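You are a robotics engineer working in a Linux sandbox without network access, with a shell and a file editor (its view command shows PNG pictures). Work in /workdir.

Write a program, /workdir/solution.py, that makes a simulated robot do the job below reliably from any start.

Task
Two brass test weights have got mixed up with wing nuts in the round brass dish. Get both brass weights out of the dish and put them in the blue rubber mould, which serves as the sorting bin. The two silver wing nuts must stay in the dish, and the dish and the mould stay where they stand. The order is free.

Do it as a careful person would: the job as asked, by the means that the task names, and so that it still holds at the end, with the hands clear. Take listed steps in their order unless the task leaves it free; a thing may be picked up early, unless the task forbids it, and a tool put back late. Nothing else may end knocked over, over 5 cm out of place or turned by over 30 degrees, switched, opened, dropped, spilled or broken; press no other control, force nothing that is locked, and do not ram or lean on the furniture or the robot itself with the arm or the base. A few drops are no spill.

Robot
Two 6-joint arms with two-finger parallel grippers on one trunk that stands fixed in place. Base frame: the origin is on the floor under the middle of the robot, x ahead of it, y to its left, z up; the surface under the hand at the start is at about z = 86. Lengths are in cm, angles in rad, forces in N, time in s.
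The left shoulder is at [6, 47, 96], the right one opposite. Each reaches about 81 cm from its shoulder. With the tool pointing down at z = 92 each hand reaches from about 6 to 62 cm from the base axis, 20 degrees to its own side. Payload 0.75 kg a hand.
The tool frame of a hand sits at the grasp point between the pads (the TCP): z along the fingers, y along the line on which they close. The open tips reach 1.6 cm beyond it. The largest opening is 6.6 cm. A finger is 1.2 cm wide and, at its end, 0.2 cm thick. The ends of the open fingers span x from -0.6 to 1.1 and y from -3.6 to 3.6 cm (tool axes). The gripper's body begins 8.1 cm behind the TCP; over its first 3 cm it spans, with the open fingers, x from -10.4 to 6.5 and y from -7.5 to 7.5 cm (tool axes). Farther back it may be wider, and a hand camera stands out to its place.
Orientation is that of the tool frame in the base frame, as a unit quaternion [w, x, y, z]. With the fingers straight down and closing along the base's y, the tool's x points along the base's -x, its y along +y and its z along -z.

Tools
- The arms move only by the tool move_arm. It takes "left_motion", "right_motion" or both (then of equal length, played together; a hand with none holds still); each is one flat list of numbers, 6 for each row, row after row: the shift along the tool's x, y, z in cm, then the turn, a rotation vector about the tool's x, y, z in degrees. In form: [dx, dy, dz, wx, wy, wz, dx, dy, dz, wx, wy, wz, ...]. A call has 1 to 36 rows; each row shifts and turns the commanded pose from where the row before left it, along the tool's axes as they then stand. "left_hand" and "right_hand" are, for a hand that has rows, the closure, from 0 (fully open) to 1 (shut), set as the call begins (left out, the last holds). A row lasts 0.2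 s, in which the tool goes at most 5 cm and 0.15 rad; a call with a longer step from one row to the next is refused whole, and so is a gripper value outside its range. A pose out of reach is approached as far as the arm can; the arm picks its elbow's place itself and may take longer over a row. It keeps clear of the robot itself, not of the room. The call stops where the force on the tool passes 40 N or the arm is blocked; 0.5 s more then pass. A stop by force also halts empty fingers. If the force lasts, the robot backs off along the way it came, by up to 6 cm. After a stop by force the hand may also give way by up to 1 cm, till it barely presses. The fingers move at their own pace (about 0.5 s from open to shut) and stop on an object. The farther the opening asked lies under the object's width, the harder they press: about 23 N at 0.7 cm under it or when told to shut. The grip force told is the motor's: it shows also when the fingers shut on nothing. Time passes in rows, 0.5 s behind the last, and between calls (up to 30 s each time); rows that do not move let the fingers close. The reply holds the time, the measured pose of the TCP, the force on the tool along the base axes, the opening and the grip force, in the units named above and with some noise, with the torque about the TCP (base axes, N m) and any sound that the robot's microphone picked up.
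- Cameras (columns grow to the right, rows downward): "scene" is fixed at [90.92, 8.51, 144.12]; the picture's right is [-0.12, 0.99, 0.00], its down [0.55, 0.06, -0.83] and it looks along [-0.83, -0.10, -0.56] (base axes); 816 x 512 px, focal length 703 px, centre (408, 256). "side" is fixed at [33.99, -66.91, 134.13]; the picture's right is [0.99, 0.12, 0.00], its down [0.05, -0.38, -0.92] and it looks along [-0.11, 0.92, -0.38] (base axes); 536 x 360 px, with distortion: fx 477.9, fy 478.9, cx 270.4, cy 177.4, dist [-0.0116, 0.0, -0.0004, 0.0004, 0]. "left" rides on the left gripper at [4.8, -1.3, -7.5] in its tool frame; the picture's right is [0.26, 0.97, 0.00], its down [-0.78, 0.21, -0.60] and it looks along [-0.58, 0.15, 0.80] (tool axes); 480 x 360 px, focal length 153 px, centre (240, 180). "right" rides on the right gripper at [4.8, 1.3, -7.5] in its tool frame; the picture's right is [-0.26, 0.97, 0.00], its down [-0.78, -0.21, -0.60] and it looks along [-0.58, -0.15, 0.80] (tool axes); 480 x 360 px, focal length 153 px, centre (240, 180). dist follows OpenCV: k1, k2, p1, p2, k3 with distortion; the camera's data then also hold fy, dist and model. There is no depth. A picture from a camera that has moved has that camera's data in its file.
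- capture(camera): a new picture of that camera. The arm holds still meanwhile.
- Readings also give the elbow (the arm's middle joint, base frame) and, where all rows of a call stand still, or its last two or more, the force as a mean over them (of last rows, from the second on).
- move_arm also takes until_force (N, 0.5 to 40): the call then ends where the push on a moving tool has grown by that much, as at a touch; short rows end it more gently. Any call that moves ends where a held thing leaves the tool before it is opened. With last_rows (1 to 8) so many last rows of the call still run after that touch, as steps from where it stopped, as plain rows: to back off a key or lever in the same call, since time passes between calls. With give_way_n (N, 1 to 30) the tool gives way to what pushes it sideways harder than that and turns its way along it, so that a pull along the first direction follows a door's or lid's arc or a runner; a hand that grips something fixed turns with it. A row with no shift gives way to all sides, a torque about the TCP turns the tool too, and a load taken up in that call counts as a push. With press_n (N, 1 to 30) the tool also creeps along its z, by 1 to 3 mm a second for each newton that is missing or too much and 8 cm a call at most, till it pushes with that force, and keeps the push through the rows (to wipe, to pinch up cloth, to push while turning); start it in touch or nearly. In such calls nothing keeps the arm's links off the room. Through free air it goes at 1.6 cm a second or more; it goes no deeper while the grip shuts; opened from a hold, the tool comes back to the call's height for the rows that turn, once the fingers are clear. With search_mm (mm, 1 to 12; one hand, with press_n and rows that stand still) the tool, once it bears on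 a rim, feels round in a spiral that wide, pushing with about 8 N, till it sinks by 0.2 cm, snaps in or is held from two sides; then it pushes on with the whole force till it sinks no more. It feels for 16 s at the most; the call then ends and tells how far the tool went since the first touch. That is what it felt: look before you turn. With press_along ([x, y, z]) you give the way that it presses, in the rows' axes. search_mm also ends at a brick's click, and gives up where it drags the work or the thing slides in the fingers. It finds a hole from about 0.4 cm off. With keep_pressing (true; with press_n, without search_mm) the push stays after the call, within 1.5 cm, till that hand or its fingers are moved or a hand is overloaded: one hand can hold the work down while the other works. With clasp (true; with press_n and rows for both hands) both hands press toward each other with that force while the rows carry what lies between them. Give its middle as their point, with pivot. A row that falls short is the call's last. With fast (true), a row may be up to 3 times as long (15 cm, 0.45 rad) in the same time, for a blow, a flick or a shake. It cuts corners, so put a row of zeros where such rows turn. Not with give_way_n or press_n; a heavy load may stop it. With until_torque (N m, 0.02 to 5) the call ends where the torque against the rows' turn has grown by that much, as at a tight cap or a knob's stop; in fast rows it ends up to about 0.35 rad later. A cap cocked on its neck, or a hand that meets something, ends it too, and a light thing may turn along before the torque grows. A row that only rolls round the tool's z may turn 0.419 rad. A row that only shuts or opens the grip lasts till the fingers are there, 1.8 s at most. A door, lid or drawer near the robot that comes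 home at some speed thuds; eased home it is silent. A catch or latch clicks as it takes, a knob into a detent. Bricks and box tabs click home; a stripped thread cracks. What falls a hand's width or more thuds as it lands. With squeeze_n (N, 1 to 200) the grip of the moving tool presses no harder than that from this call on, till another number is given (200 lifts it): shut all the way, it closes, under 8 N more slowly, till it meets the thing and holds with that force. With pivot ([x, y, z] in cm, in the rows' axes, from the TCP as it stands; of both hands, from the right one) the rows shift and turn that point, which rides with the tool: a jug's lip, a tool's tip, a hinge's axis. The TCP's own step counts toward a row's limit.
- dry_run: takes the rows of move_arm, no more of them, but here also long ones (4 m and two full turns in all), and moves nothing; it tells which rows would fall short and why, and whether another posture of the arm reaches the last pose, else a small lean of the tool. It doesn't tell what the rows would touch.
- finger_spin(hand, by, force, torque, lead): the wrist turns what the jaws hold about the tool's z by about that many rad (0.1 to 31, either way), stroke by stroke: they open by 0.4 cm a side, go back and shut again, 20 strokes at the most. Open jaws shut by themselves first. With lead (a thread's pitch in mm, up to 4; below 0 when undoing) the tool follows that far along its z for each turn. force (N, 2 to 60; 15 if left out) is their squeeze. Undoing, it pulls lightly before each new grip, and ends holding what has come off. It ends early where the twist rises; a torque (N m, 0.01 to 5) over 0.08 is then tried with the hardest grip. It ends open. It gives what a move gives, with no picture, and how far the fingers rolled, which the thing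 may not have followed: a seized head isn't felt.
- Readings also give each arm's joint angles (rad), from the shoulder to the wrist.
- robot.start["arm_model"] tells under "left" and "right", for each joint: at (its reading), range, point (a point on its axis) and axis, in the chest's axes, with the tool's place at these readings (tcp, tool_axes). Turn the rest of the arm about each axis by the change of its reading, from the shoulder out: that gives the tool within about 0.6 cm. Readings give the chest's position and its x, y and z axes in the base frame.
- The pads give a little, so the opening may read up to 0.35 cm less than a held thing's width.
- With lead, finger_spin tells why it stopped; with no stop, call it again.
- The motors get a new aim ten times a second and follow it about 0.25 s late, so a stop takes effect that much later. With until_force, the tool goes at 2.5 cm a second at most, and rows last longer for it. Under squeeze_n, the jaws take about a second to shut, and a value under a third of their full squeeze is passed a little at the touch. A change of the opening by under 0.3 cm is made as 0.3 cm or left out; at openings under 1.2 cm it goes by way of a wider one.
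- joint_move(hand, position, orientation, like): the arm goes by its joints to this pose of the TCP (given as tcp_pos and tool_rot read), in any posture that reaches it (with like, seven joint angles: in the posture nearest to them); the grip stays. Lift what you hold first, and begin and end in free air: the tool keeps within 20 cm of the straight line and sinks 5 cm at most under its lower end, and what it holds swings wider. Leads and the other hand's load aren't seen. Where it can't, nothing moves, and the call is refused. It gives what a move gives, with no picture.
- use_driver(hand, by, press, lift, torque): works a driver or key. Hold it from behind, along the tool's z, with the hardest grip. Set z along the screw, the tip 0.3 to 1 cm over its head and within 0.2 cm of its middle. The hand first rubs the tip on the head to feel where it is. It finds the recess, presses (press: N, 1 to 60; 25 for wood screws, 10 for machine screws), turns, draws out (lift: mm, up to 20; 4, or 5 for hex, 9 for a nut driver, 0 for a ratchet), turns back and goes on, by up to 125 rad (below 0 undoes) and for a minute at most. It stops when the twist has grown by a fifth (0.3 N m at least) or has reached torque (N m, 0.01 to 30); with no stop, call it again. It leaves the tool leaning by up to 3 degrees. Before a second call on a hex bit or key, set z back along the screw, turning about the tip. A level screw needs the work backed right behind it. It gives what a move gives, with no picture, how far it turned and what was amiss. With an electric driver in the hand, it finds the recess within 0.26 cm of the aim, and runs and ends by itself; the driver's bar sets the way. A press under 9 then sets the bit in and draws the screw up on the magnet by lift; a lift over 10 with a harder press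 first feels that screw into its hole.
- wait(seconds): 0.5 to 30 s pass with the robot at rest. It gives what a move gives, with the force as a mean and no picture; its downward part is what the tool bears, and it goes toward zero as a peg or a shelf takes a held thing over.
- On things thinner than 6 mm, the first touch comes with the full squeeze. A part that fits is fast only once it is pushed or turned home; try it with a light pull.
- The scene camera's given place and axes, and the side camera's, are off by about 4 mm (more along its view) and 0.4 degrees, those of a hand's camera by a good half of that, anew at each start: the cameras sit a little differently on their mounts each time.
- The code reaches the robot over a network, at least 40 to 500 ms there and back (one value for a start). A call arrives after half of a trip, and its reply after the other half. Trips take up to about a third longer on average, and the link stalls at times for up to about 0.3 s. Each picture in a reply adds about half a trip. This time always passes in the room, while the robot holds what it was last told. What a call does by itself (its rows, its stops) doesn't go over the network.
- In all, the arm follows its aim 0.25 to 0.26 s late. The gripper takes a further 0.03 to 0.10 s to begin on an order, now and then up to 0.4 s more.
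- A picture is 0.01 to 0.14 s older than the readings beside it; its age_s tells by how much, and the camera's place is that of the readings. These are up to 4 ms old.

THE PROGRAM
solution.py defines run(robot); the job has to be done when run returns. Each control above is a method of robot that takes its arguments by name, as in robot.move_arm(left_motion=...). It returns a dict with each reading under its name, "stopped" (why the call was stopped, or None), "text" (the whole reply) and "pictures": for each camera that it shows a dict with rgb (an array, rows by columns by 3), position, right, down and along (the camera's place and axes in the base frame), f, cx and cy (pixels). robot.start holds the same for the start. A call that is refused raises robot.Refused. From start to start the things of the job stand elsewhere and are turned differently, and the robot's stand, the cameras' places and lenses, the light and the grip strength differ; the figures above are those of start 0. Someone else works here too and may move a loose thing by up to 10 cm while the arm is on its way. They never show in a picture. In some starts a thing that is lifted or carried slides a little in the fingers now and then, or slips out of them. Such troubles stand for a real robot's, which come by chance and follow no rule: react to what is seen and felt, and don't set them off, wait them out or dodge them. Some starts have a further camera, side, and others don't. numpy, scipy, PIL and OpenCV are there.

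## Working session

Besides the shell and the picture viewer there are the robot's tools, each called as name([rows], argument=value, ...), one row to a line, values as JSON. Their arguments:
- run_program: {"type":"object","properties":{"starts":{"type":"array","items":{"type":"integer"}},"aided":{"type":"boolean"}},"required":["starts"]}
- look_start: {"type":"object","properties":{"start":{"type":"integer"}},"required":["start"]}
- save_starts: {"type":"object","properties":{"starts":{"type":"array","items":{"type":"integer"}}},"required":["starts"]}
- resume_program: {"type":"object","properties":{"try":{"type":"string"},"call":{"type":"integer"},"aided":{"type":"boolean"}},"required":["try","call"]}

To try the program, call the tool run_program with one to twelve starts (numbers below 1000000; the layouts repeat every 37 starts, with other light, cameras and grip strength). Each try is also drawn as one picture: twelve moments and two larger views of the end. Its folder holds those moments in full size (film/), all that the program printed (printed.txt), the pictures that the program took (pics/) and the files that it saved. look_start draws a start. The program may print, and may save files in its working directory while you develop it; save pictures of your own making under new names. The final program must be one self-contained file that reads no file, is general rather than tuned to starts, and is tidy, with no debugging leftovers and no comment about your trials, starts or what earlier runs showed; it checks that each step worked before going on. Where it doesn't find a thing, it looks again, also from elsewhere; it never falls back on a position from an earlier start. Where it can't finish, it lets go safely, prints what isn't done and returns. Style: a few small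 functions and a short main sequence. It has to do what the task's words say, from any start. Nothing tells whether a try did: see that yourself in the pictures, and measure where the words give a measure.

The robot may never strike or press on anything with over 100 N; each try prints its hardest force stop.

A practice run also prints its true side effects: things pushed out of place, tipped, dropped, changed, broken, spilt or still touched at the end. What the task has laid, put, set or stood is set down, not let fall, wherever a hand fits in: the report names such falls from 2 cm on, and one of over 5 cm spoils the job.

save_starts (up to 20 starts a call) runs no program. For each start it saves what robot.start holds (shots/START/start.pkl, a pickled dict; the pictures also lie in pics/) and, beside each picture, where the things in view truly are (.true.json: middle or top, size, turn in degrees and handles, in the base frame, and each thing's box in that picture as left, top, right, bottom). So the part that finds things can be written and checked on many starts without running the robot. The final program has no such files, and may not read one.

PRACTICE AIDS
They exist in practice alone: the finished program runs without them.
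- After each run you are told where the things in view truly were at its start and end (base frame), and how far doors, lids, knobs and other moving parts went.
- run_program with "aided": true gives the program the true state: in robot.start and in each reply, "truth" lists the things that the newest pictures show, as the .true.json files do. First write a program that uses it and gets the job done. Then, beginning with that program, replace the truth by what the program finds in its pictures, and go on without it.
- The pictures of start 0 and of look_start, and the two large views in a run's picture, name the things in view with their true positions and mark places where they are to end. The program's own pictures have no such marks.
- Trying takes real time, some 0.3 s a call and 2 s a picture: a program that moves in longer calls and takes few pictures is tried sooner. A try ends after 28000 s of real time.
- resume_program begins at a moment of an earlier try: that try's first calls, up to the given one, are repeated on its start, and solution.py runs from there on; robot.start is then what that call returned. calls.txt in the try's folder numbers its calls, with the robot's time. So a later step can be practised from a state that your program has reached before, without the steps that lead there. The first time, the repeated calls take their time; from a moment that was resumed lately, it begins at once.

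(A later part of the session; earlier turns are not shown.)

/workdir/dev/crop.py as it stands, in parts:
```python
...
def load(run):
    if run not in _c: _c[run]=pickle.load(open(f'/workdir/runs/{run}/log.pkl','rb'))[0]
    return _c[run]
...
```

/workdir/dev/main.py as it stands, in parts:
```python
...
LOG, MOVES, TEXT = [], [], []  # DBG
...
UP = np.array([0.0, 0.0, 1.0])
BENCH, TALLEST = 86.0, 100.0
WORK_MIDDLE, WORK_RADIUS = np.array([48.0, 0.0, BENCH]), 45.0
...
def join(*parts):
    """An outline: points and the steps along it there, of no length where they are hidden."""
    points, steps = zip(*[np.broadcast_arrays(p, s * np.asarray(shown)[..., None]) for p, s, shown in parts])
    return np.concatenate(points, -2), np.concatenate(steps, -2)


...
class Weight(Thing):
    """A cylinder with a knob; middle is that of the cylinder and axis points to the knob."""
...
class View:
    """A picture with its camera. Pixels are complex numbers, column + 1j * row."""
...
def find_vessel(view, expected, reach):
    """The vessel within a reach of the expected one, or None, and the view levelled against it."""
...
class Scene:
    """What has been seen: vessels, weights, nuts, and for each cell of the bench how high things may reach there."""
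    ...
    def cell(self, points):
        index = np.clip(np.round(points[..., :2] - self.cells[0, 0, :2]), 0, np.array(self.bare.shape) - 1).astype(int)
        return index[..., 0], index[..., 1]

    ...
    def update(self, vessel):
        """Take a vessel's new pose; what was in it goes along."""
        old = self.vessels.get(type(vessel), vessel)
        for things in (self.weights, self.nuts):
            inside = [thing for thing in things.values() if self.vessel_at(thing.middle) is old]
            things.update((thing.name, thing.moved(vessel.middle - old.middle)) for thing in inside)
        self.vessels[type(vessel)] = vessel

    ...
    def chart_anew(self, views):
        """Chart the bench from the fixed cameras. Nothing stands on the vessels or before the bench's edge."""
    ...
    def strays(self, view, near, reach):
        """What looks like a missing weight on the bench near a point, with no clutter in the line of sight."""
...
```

View /workdir/runs/044_start254/film.png

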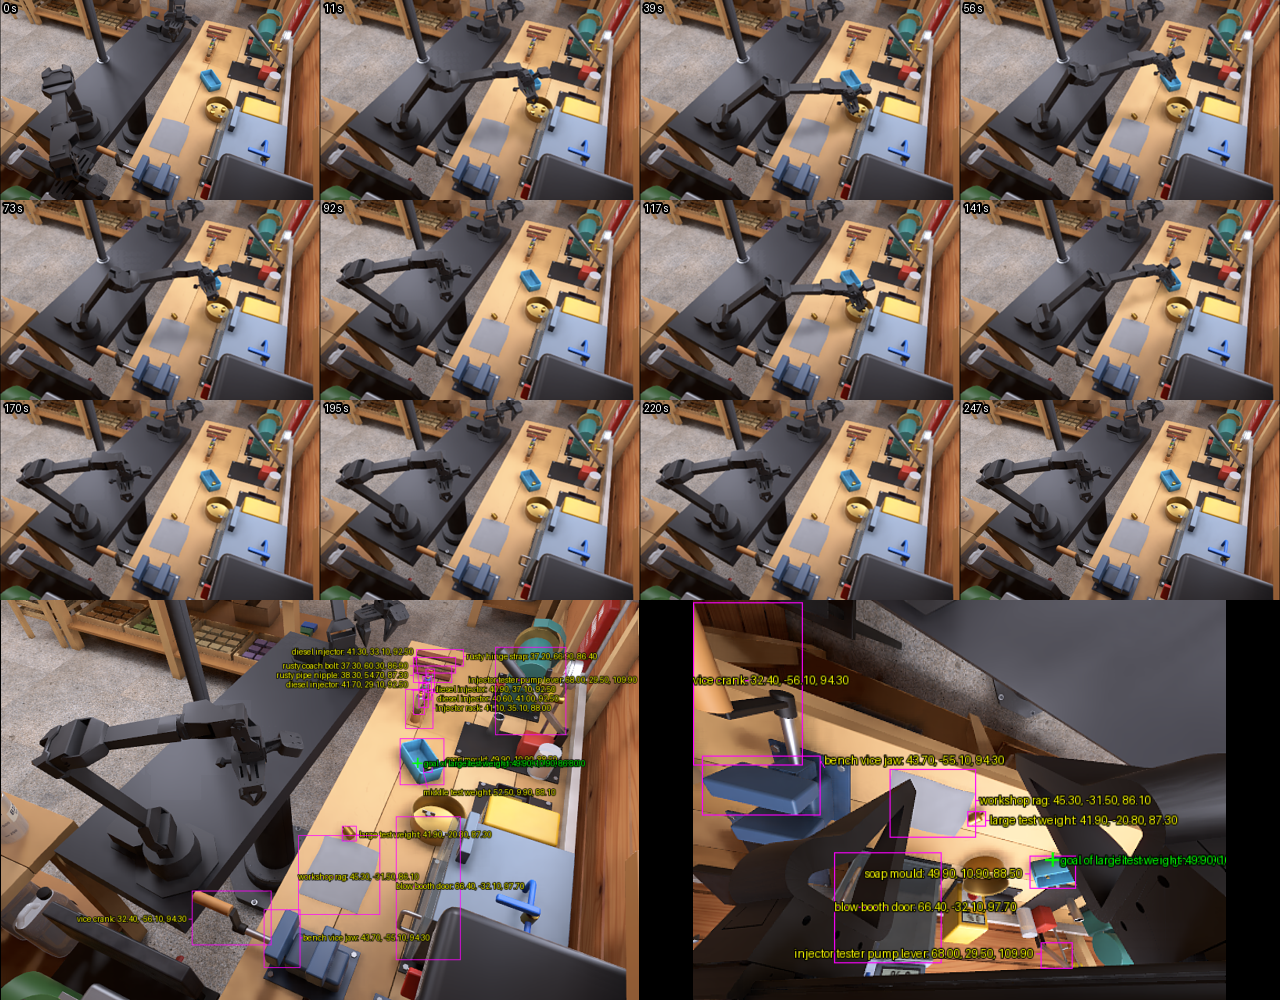

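```bash
cd /workdir && cat dev/sheet.py dev/ed.py dev/cmap.py && python3 dev/sheet.py dev/a.png 2 816 runs/044_start254/pics/115_scene.png runs/044_start254/pics/116_side.png runs/044_start254/pics/046_right.png runs/044_start254/pics/050_right.png && cut -c1-150 runs/044_start254/calls.txt | sed -n 20,60p
```

```text
import sys,cv2,numpy as np
def sheet(files,out,cols,w,labels=None):
    ims=[]
    for i,f in enumerate(files):
        im=cv2.imread(f) if isinstance(f,str) else f
        h=int(im.shape[0]*w/im.shape[1]); im=cv2.resize(im,(w,h),interpolation=cv2.INTER_AREA if w<im.shape[1] else cv2.INTER_CUBIC)
        l=labels[i] if labels else (f[-28:] if isinstance(f,str) else str(i))
        cv2.putText(im,str(l),(3,14),0,0.5,(0,0,0),3);cv2.putText(im,str(l),(3,14),0,0.5,(0,255,255),1)
        ims.append(im)
    H=max(i.shape[0] for i in ims)
    ims=[np.pad(i,((0,H-i.shape[0]),(0,0),(0,0))) for i in ims]
    while len(ims)%cols: ims.append(np.zeros_like(ims[0]))
    cv2.imwrite(out,np.vstack([np.hstack(ims[i:i+cols]) for i in range(0,len(ims),cols)]))
if __name__=='__main__':
    sheet(sys.argv[4:],sys.argv[1],int(sys.argv[2]),int(sys.argv[3]))
class Ed:
    def __init__(s,f='/workdir/dev/main.py'): s.f=f; s.s=open(f).read()
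    def rep(s,a,b):
        assert s.s.count(a)==1,(s.s.count(a),a)
        s.s=s.s.replace(a,b)
    def between(s,a,b,new):
        assert s.s.count(a)==1,(s.s.count(a),a)
        i=s.s.index(a);j=s.s.index(b,i) if b else len(s.s)
        s.s=s.s[:i]+new+s.s[j:]
    def save(s):
        open(s.f,'w').write(s.s); compile(s.s,s.f,'exec'); open('/workdir/solution.py','w').write(s.s)
import sys,glob
run=sys.argv[1]
pics=sorted(f.split('/')[-1][:-4] for f in glob.glob(f'/workdir/runs/{run}/pics/*.png') if '/000_' not in f)
it=iter(pics);out=[]
for l in open(f'/workdir/runs/{run}/calls.txt'):
    n,t,_,k=l.split()[:4]
    s=f"{n}@{t}"+(':'+next(it) if k=='capture' else '' if k=='move_arm' else ':'+k)
    if int(sys.argv[2])<=int(n)<=int(sys.argv[3]): out.append(s)
print(' '.join(out))
20 41.3 s move_arm
21 42.4 s move_arm
22 42.8 s capture
23 44.7 s move_arm
24 47.1 s move_arm
25 48.4 s move_arm
26 50.1 s move_arm
27 52.4 s move_arm
28 54.5 s move_arm
29 55.9 s move_arm
30 60.2 s move_arm
31 60.5 s capture
32 61.1 s capture
33 63.8 s move_arm
34 67.5 s move_arm
35 68.6 s move_arm
36 69.8 s move_arm
37 70.2 s capture
38 72.7 s move_arm
39 74.2 s move_arm
40 74.5 s capture
41 77.8 s move_arm
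42 81.4 s move_arm
43 84.5 s move_arm
44 86.0 s move_arm
45 86.4 s capture
46 88.9 s move_arm
47 92.1 s move_arm
48 92.5 s capture
49 93.0 s capture
50 109.2 s move_arm
51 110.8 s move_arm
52 113.3 s move_arm
53 113.7 s capture
54 117.0 s move_arm
55 118.1 s move_arm
56 118.5 s capture
57 120.1 s move_arm
58 120.5 s capture
59 122.0 s move_arm
60 122.3 s capture
```

View /workdir/dev/a.png

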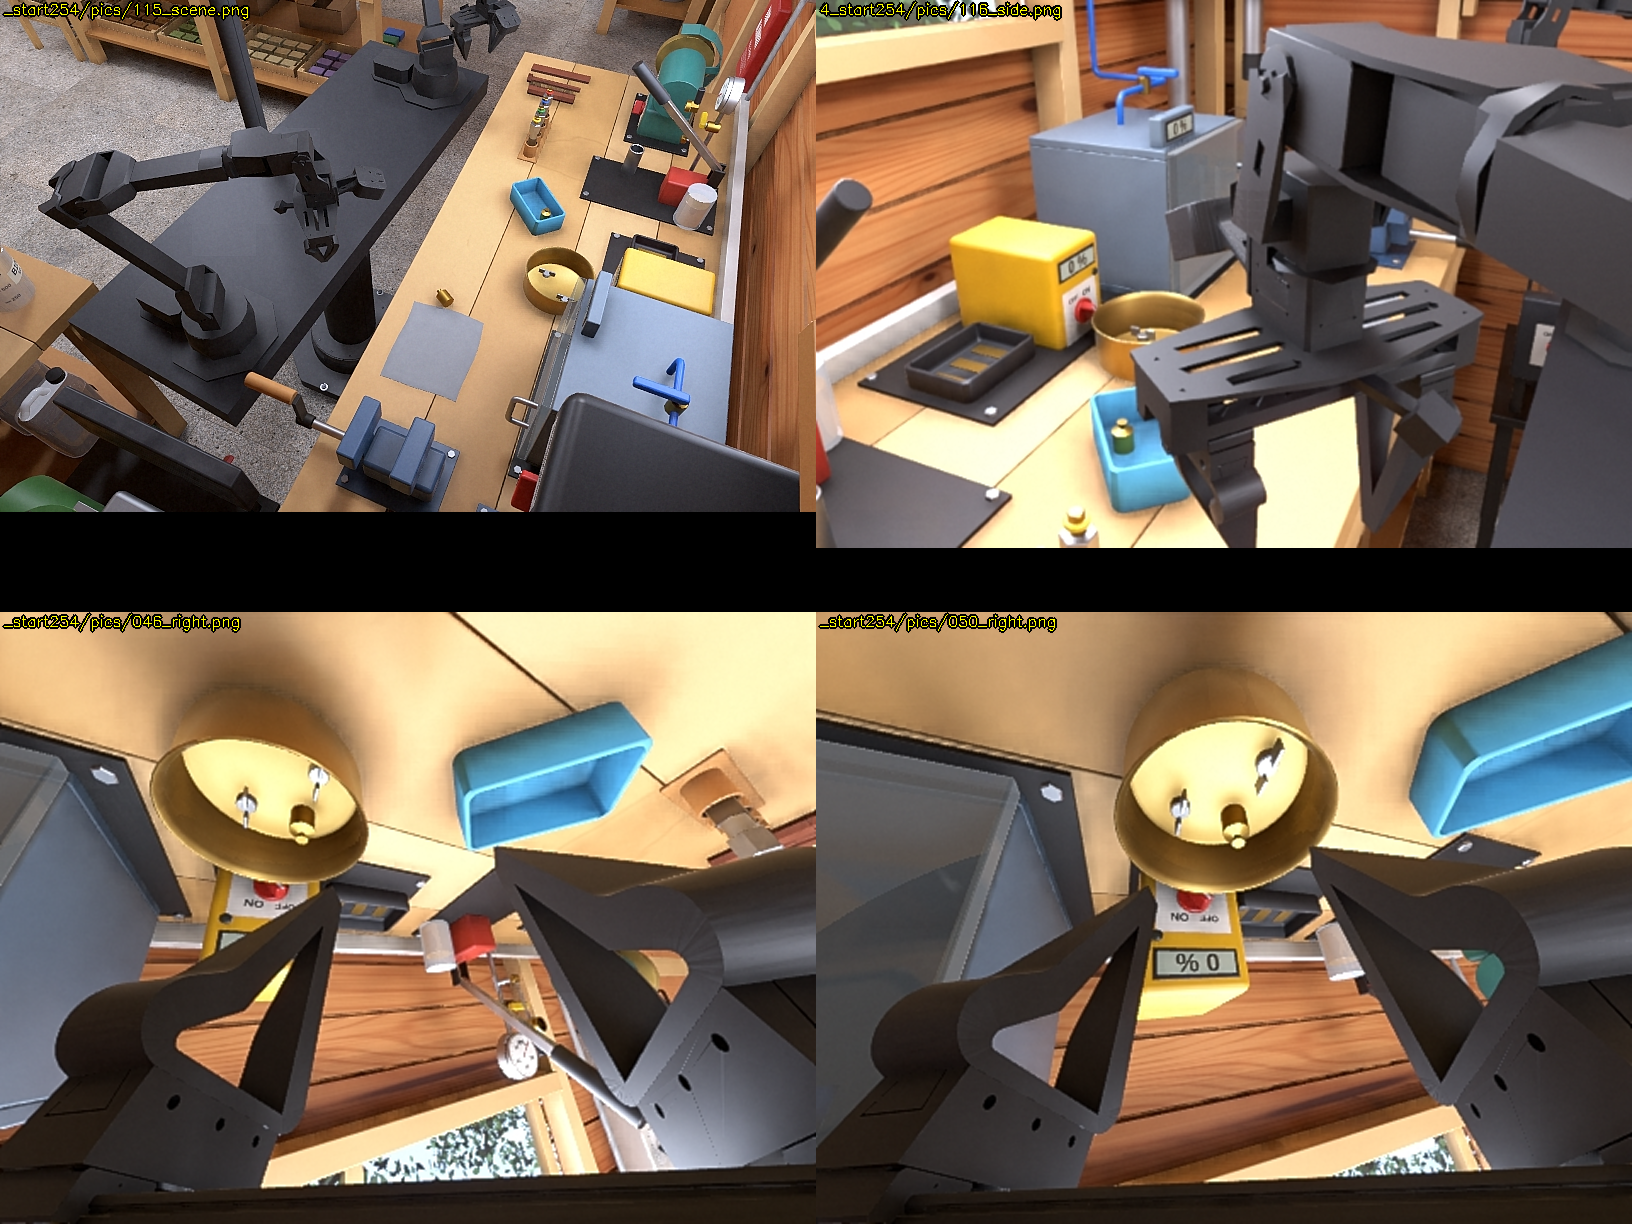

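```bash
cd /workdir && cat dev/util.py | head -40; cat runs/044_start254/pics/116_side.json; ls dev/t4*.py; sed -n 1,60p dev/t44.py
```

```text
import sys; sys.path.insert(0,'/workdir/dev')
from sheet import sheet
from layouts import truth
import json,cv2,numpy as np,pickle,glob,os
from scipy.spatial.transform import Rotation as Rot
def proj(p,X):
    d=np.asarray(X,float)-p['position']
    z=d@p['along']
    return np.stack([p['cx']+p['f']*(d@p['right'])/z,p['cy']+p['f']*(d@p['down'])/z],-1)
def start(s): return pickle.load(open(f'/workdir/shots/{s}/start.pkl','rb'))
def circle(c,r,z,n=90):
    a=np.linspace(0,2*np.pi,n); return np.stack([c[0]+r*np.cos(a),c[1]+r*np.sin(a),np.full(n,z)],1)
def zoom(p,X,half,k,curves=(),col=(0,0,255)):
    u,v=np.round(proj(p,X)).astype(int)
    im=np.pad(p['rgb'][:,:,::-1],((400,400),(400,400),(0,0)))[v+400-half:v+400+half,u+400-half:u+400+half]
    im=cv2.resize(im,None,fx=k,fy=k,interpolation=cv2.INTER_CUBIC)
    for c in curves:
        q=(proj(p,c)-[u-half,v-half]+0.5)*k-0.5
        for a in q: cv2.circle(im,(int(round(a[0])),int(round(a[1]))),1,col,-1)
    return im
def pose(r,h):
    w,x,y,z=r[h+'_tool_rot']
    return np.array(r[h+'_tcp_pos'],float),Rot.from_quat([x,y,z,w]).as_matrix()
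def fk(model,q,chest=np.array([0,0,96.])):
    p=np.array(model['tcp'],float);R=np.array(model['tool_axes'],float).T
    R=Rot.from_matrix(R).as_matrix()
    for j in range(6,-1,-1):
        a=np.array(model['axis'][j],float)
        if not a.any(): continue
        Q=Rot.from_rotvec(a/np.linalg.norm(a)*(q[j]-model['at'][j])).as_matrix();c=np.array(model['point'][j])
        p=c+Q@(p-c);R=Q@R
    return p+chest,R
def ik(model,p,R,q0):
    from scipy.optimize import least_squares
    idx=[0,1,3,4,5,6]
    def f(x):
        q=np.zeros(7);q[idx]=x;a,A=fk(model,q)
        return np.r_[a-p,20*Rot.from_matrix(A@R.T).as_rotvec()]
    s=least_squares(f,np.array(q0)[idx]);q=np.zeros(7);q[idx]=s.x
    return q
{"position": [14.54, 57.27, 131.97], "right": [-0.8767, -0.481, 0.0], "down": [-0.1907, 0.3475, -0.9181], "along": [0.4416, -0.8049, -0.3964], "f": 477.9, "cx": 270.4, "cy": 177.4, "fy": 478.9, "dist": [-0.0116, 0.0, -0.0004, 0.0004, 0], "model": "radial", "age_s": 0.044}dev/t4.py
dev/t40.py
dev/t41.py
dev/t42.py
dev/t43.py
dev/t44.py
from crop import *
L=load('036_start246');ims=[];lab=[]
for i in (4,5,7,9,11,12):
    v,ves,e=entry('036_start246',i);pos,rot=e[3]
    w=Weight('large',TIPS-(3.65-0.5-1.275)*rot[2],rot[2]).moved(pos,rot)
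    ims.append(crop(v,w.hull(),260,[wout(w,v)],pad=25));lab.append(i)
sheet(ims,'a.png',6,260,lab)
```

```bash
cd /workdir/dev && cat > pl.py <<'E'
import sys; sys.path.insert(0,'/workdir/dev')
import json,cv2,numpy as np,glob
from main import *
import main
def pic(run,name):
    f=glob.glob(f'/workdir/runs/{run}/pics/{name}*.png')[0]
    p=json.load(open(f[:-4]+'.json'));p['rgb']=cv2.imread(f)[:,:,::-1].copy();return p
def survey(scene,views):
    for kind in (Dish,Mould):
        anywhere=kind(np.r_[WORK_MIDDLE[:2],kind.turns[0]])
        v=next(filter(None,(find_vessel(v,anywhere,WORK_RADIUS)[0] for v in views)))
        scene.update(v)
    scene.chart_anew(views)
E
cat > t50.py <<'E'
from pl import *
R='044_start254'
s=Scene();survey(s,[View(pic(R,'004')),View(pic(R,'005'))])
survey(s,[View(pic(R,'039')),View(pic(R,'040'))])
v=View(pic(R,'115'))
s.weights['small']=Weight('small',np.array([52.5,9.9,87.6]),UP)
print(s.strays(v,WORK_MIDDLE,WORK_RADIUS))
c=s.cell(np.array([41.9,-20.8]))
print((s.clutter[c[0]-5:c[0]+10,c[1]-14:c[1]+4]-86).astype(int))
keep=s.clutter.copy()
s.clutter[:]=BENCH
print(s.strays(v,WORK_MIDDLE,WORK_RADIUS))
print('\n'.join(TEXT))
E
python3 t50.py
```

```text
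[]
[[ 0  0  0  0  0  0  0  0  0  0  0  0  0  0  0  0  0  0]
 [ 0  0  2  2  2  2  2  4  4  4  2  2  0  0  0  0  0  0]
 [ 4  4  4  6  6  6  8  6  6  4  4  2  0  0  0  0  0  0]
 [ 8  8  8 10 10 10 10  8  6  6  4  2  0  0  0  0  0  0]
 [12 12 14 14 12 12 10  8  8  6  4  2  2  0  0  0  0  0]
 [14 14 14 14 14 12 10  8  8  6  4  2  2  0  0  0  0  0]
 [14 14 14 14 14 12 10 10  8  6  4  4  2  0  0  0  0  0]
 [14 14 14 14 14 12 12 10  8  6  6  4  2  0  0  0  0  0]
 [14 14 14 14 14 14 12 10  8  8  6  4  2  0  0  0  0  0]
 [14 14 14 14 14 14 12 10  8  8  6  4  2  2  0  0  0  0]
 [14 14 14 14 14 14 12 10 10  8  6  4  2  2  0  0  0  0]
 [14 14 14 14 14 14 12 10 10  8  6  4  2  2  0  0  0  0]
 [14 14 14 14 14 14 12 10 10  8  6  4  4  2  0  0  0  0]
 [14 14 14 14 14 14 12 12 10  8  6  4  4  2  0  0  0  0]
 [14 14 14 14 14 14 14 12 10  8  6  4  4  2  0  0  0  0]]
[Weight(name='large', middle=array([ 43.35, -21.88,  87.28]), axis=array([-0.92,  0.4 ,  0.  ]), score=np.float64(0.7943533359277349))]
      dish [62.08 -8.02] level 0.04 [ 0. -0.] score 0.87
      mould [50.65 10.62  2.38] level 0.11 [0.2 0.1] score 0.90
      dish [62.03 -8.27] level 0.03 [-0.   0.1] score 0.88
      mould [50.68 10.3   2.39] level 0.09 [0.1 0.1] score 0.89
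      found [0.5, 0.79] large [ 43.35 -21.88  87.28] [-0.92  0.4   0.  ]
```

View /workdir/runs/044_start257/film.png

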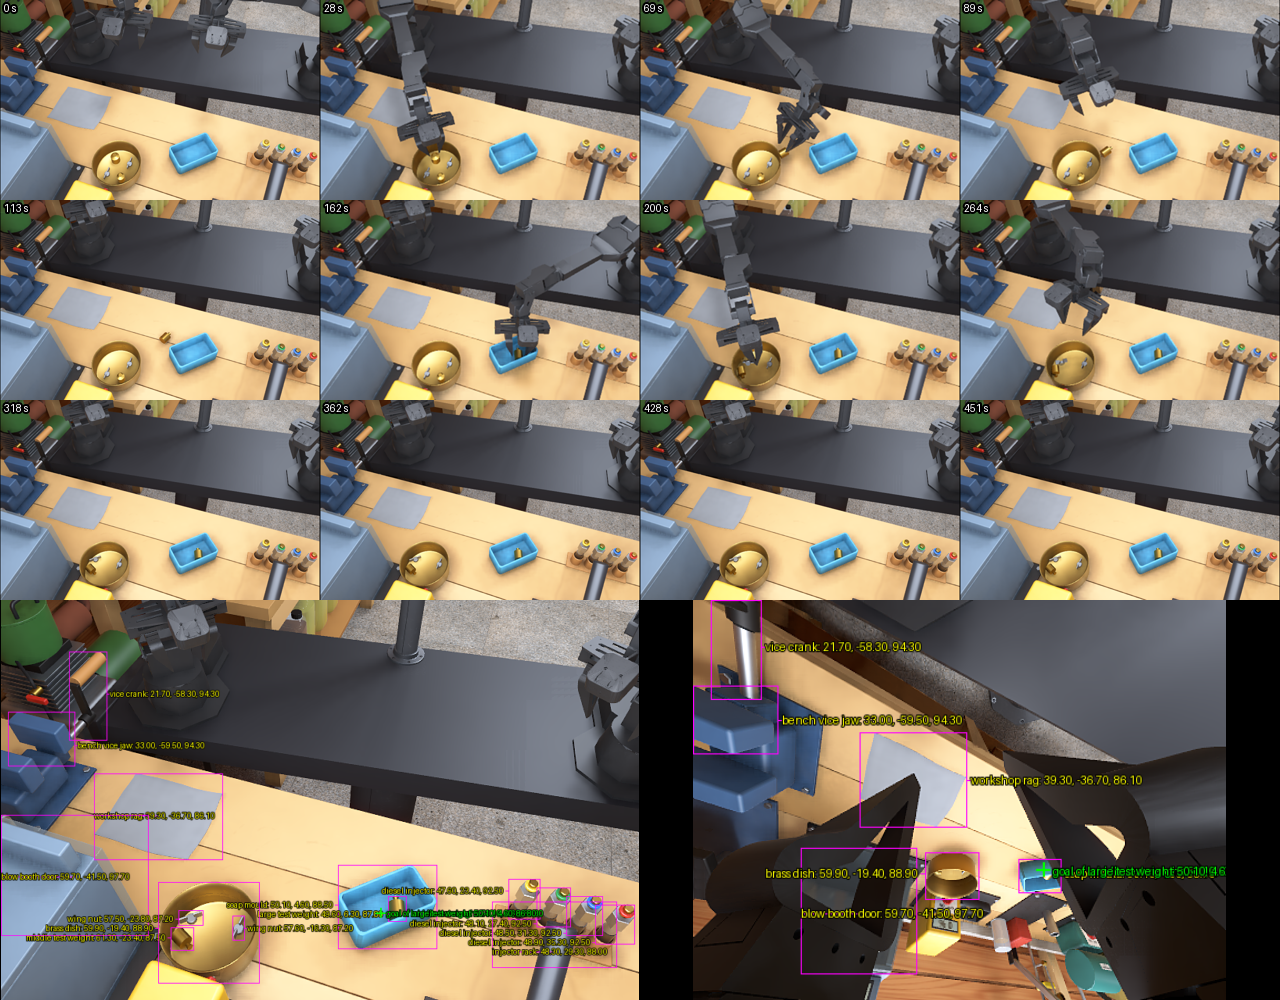

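```bash
cd /workdir && python3 dev/cmap.py 044_start257 120 260; ls runs/044_start257/film
```

```text
120@194.4:143_right 121@196.0 122@198.3 123@200.5 124@202.3 125@205.7 126@205.8:150_scene 127@205.9:151_side 128@209.0 129@211.9 130@213.1 131@213.2:155_right 132@220.8 133@224.3 134@225.6 135@228.4 136@228.5:161_right 137@230.7 138@230.7:163_right 139@232.1 140@232.2:165_right 141@233.3 142@234.2 143@235.0 144@235.1:170_right 145@236.1 146@236.8 147@236.9:173_right 148@238.5 149@241.2 150@243.6 151@244.7 152@247.9 153@248.0:180_scene 154@248.1:181_side 155@251.2 156@254.2 157@255.4 158@255.5:185_right 159@263.9 160@267.5 161@268.9 162@271.7 163@271.8:191_right 164@274.2 165@274.3:193_right 166@275.4 167@276.2 168@277.0 169@277.1:197_right 170@278.1 171@278.9 172@279.0:201_right 173@280.0 174@280.8 175@281.6 176@281.7:205_right 177@283.2 178@284.4 179@286.6 180@289.2 181@292.2 182@292.3:211_scene 183@292.4:212_side 184@295.3 185@298.6 186@299.8 187@300.9 188@303.9 189@304.0:218_scene 190@304.2:219_side 191@307.1 192@310.3 193@311.5 194@312.9 195@313.8 196@314.8 197@317.8 198@317.9:227_scene 199@318.1:228_side 200@320.9 201@324.2 202@325.3 203@326.4 204@329.4 205@329.5:234_scene 206@329.6:235_side 207@332.5 208@335.8 209@336.9 210@338.0 211@341.0 212@341.1:241_scene 213@341.2:242_side 214@344.1 215@347.4 216@348.5 217@349.6 218@352.6 219@352.7:248_scene 220@352.8:249_side 221@356.7 222@357.8 223@358.9 224@361.9 225@362.0:254_scene 226@362.1:255_side 227@366.1 228@367.2 229@368.3 230@371.3 231@372.1 232@372.1:261_scene 233@372.3:262_side 234@376.2 235@377.3 236@378.5 237@381.5 238@382.3 239@382.3:268_scene 240@382.5:269_side 241@384.9 242@388.2 243@389.3 244@390.6 245@393.6 246@393.7:275_scene 247@393.9:276_side 248@396.7 249@400.0 250@401.0 251@402.1 252@405.1 253@405.2:282_scene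 254@405.4:283_side 255@408.2 256@411.5 257@412.6 258@413.7 259@416.6 260@416.7:289_scene
00_0s.png
01_28s.png
02_69s.png
03_89s.png
04_113s.png
05_162s.png
06_200s.png
07_264s.png
08_318s.png
09_362s.png
10_428s.png
11_451s.png
```

```bash
cd /workdir/runs/044_start257/pics && python3 /workdir/dev/sheet.py /workdir/dev/a.png 3 520 155_right.png 161_right.png 173_right.png 185_right.png 191_right.png 193_right.png 197_right.png 201_right.png 205_right.png 211_scene.png 212_side.png 219_side.png
```

```text
(no output)
```

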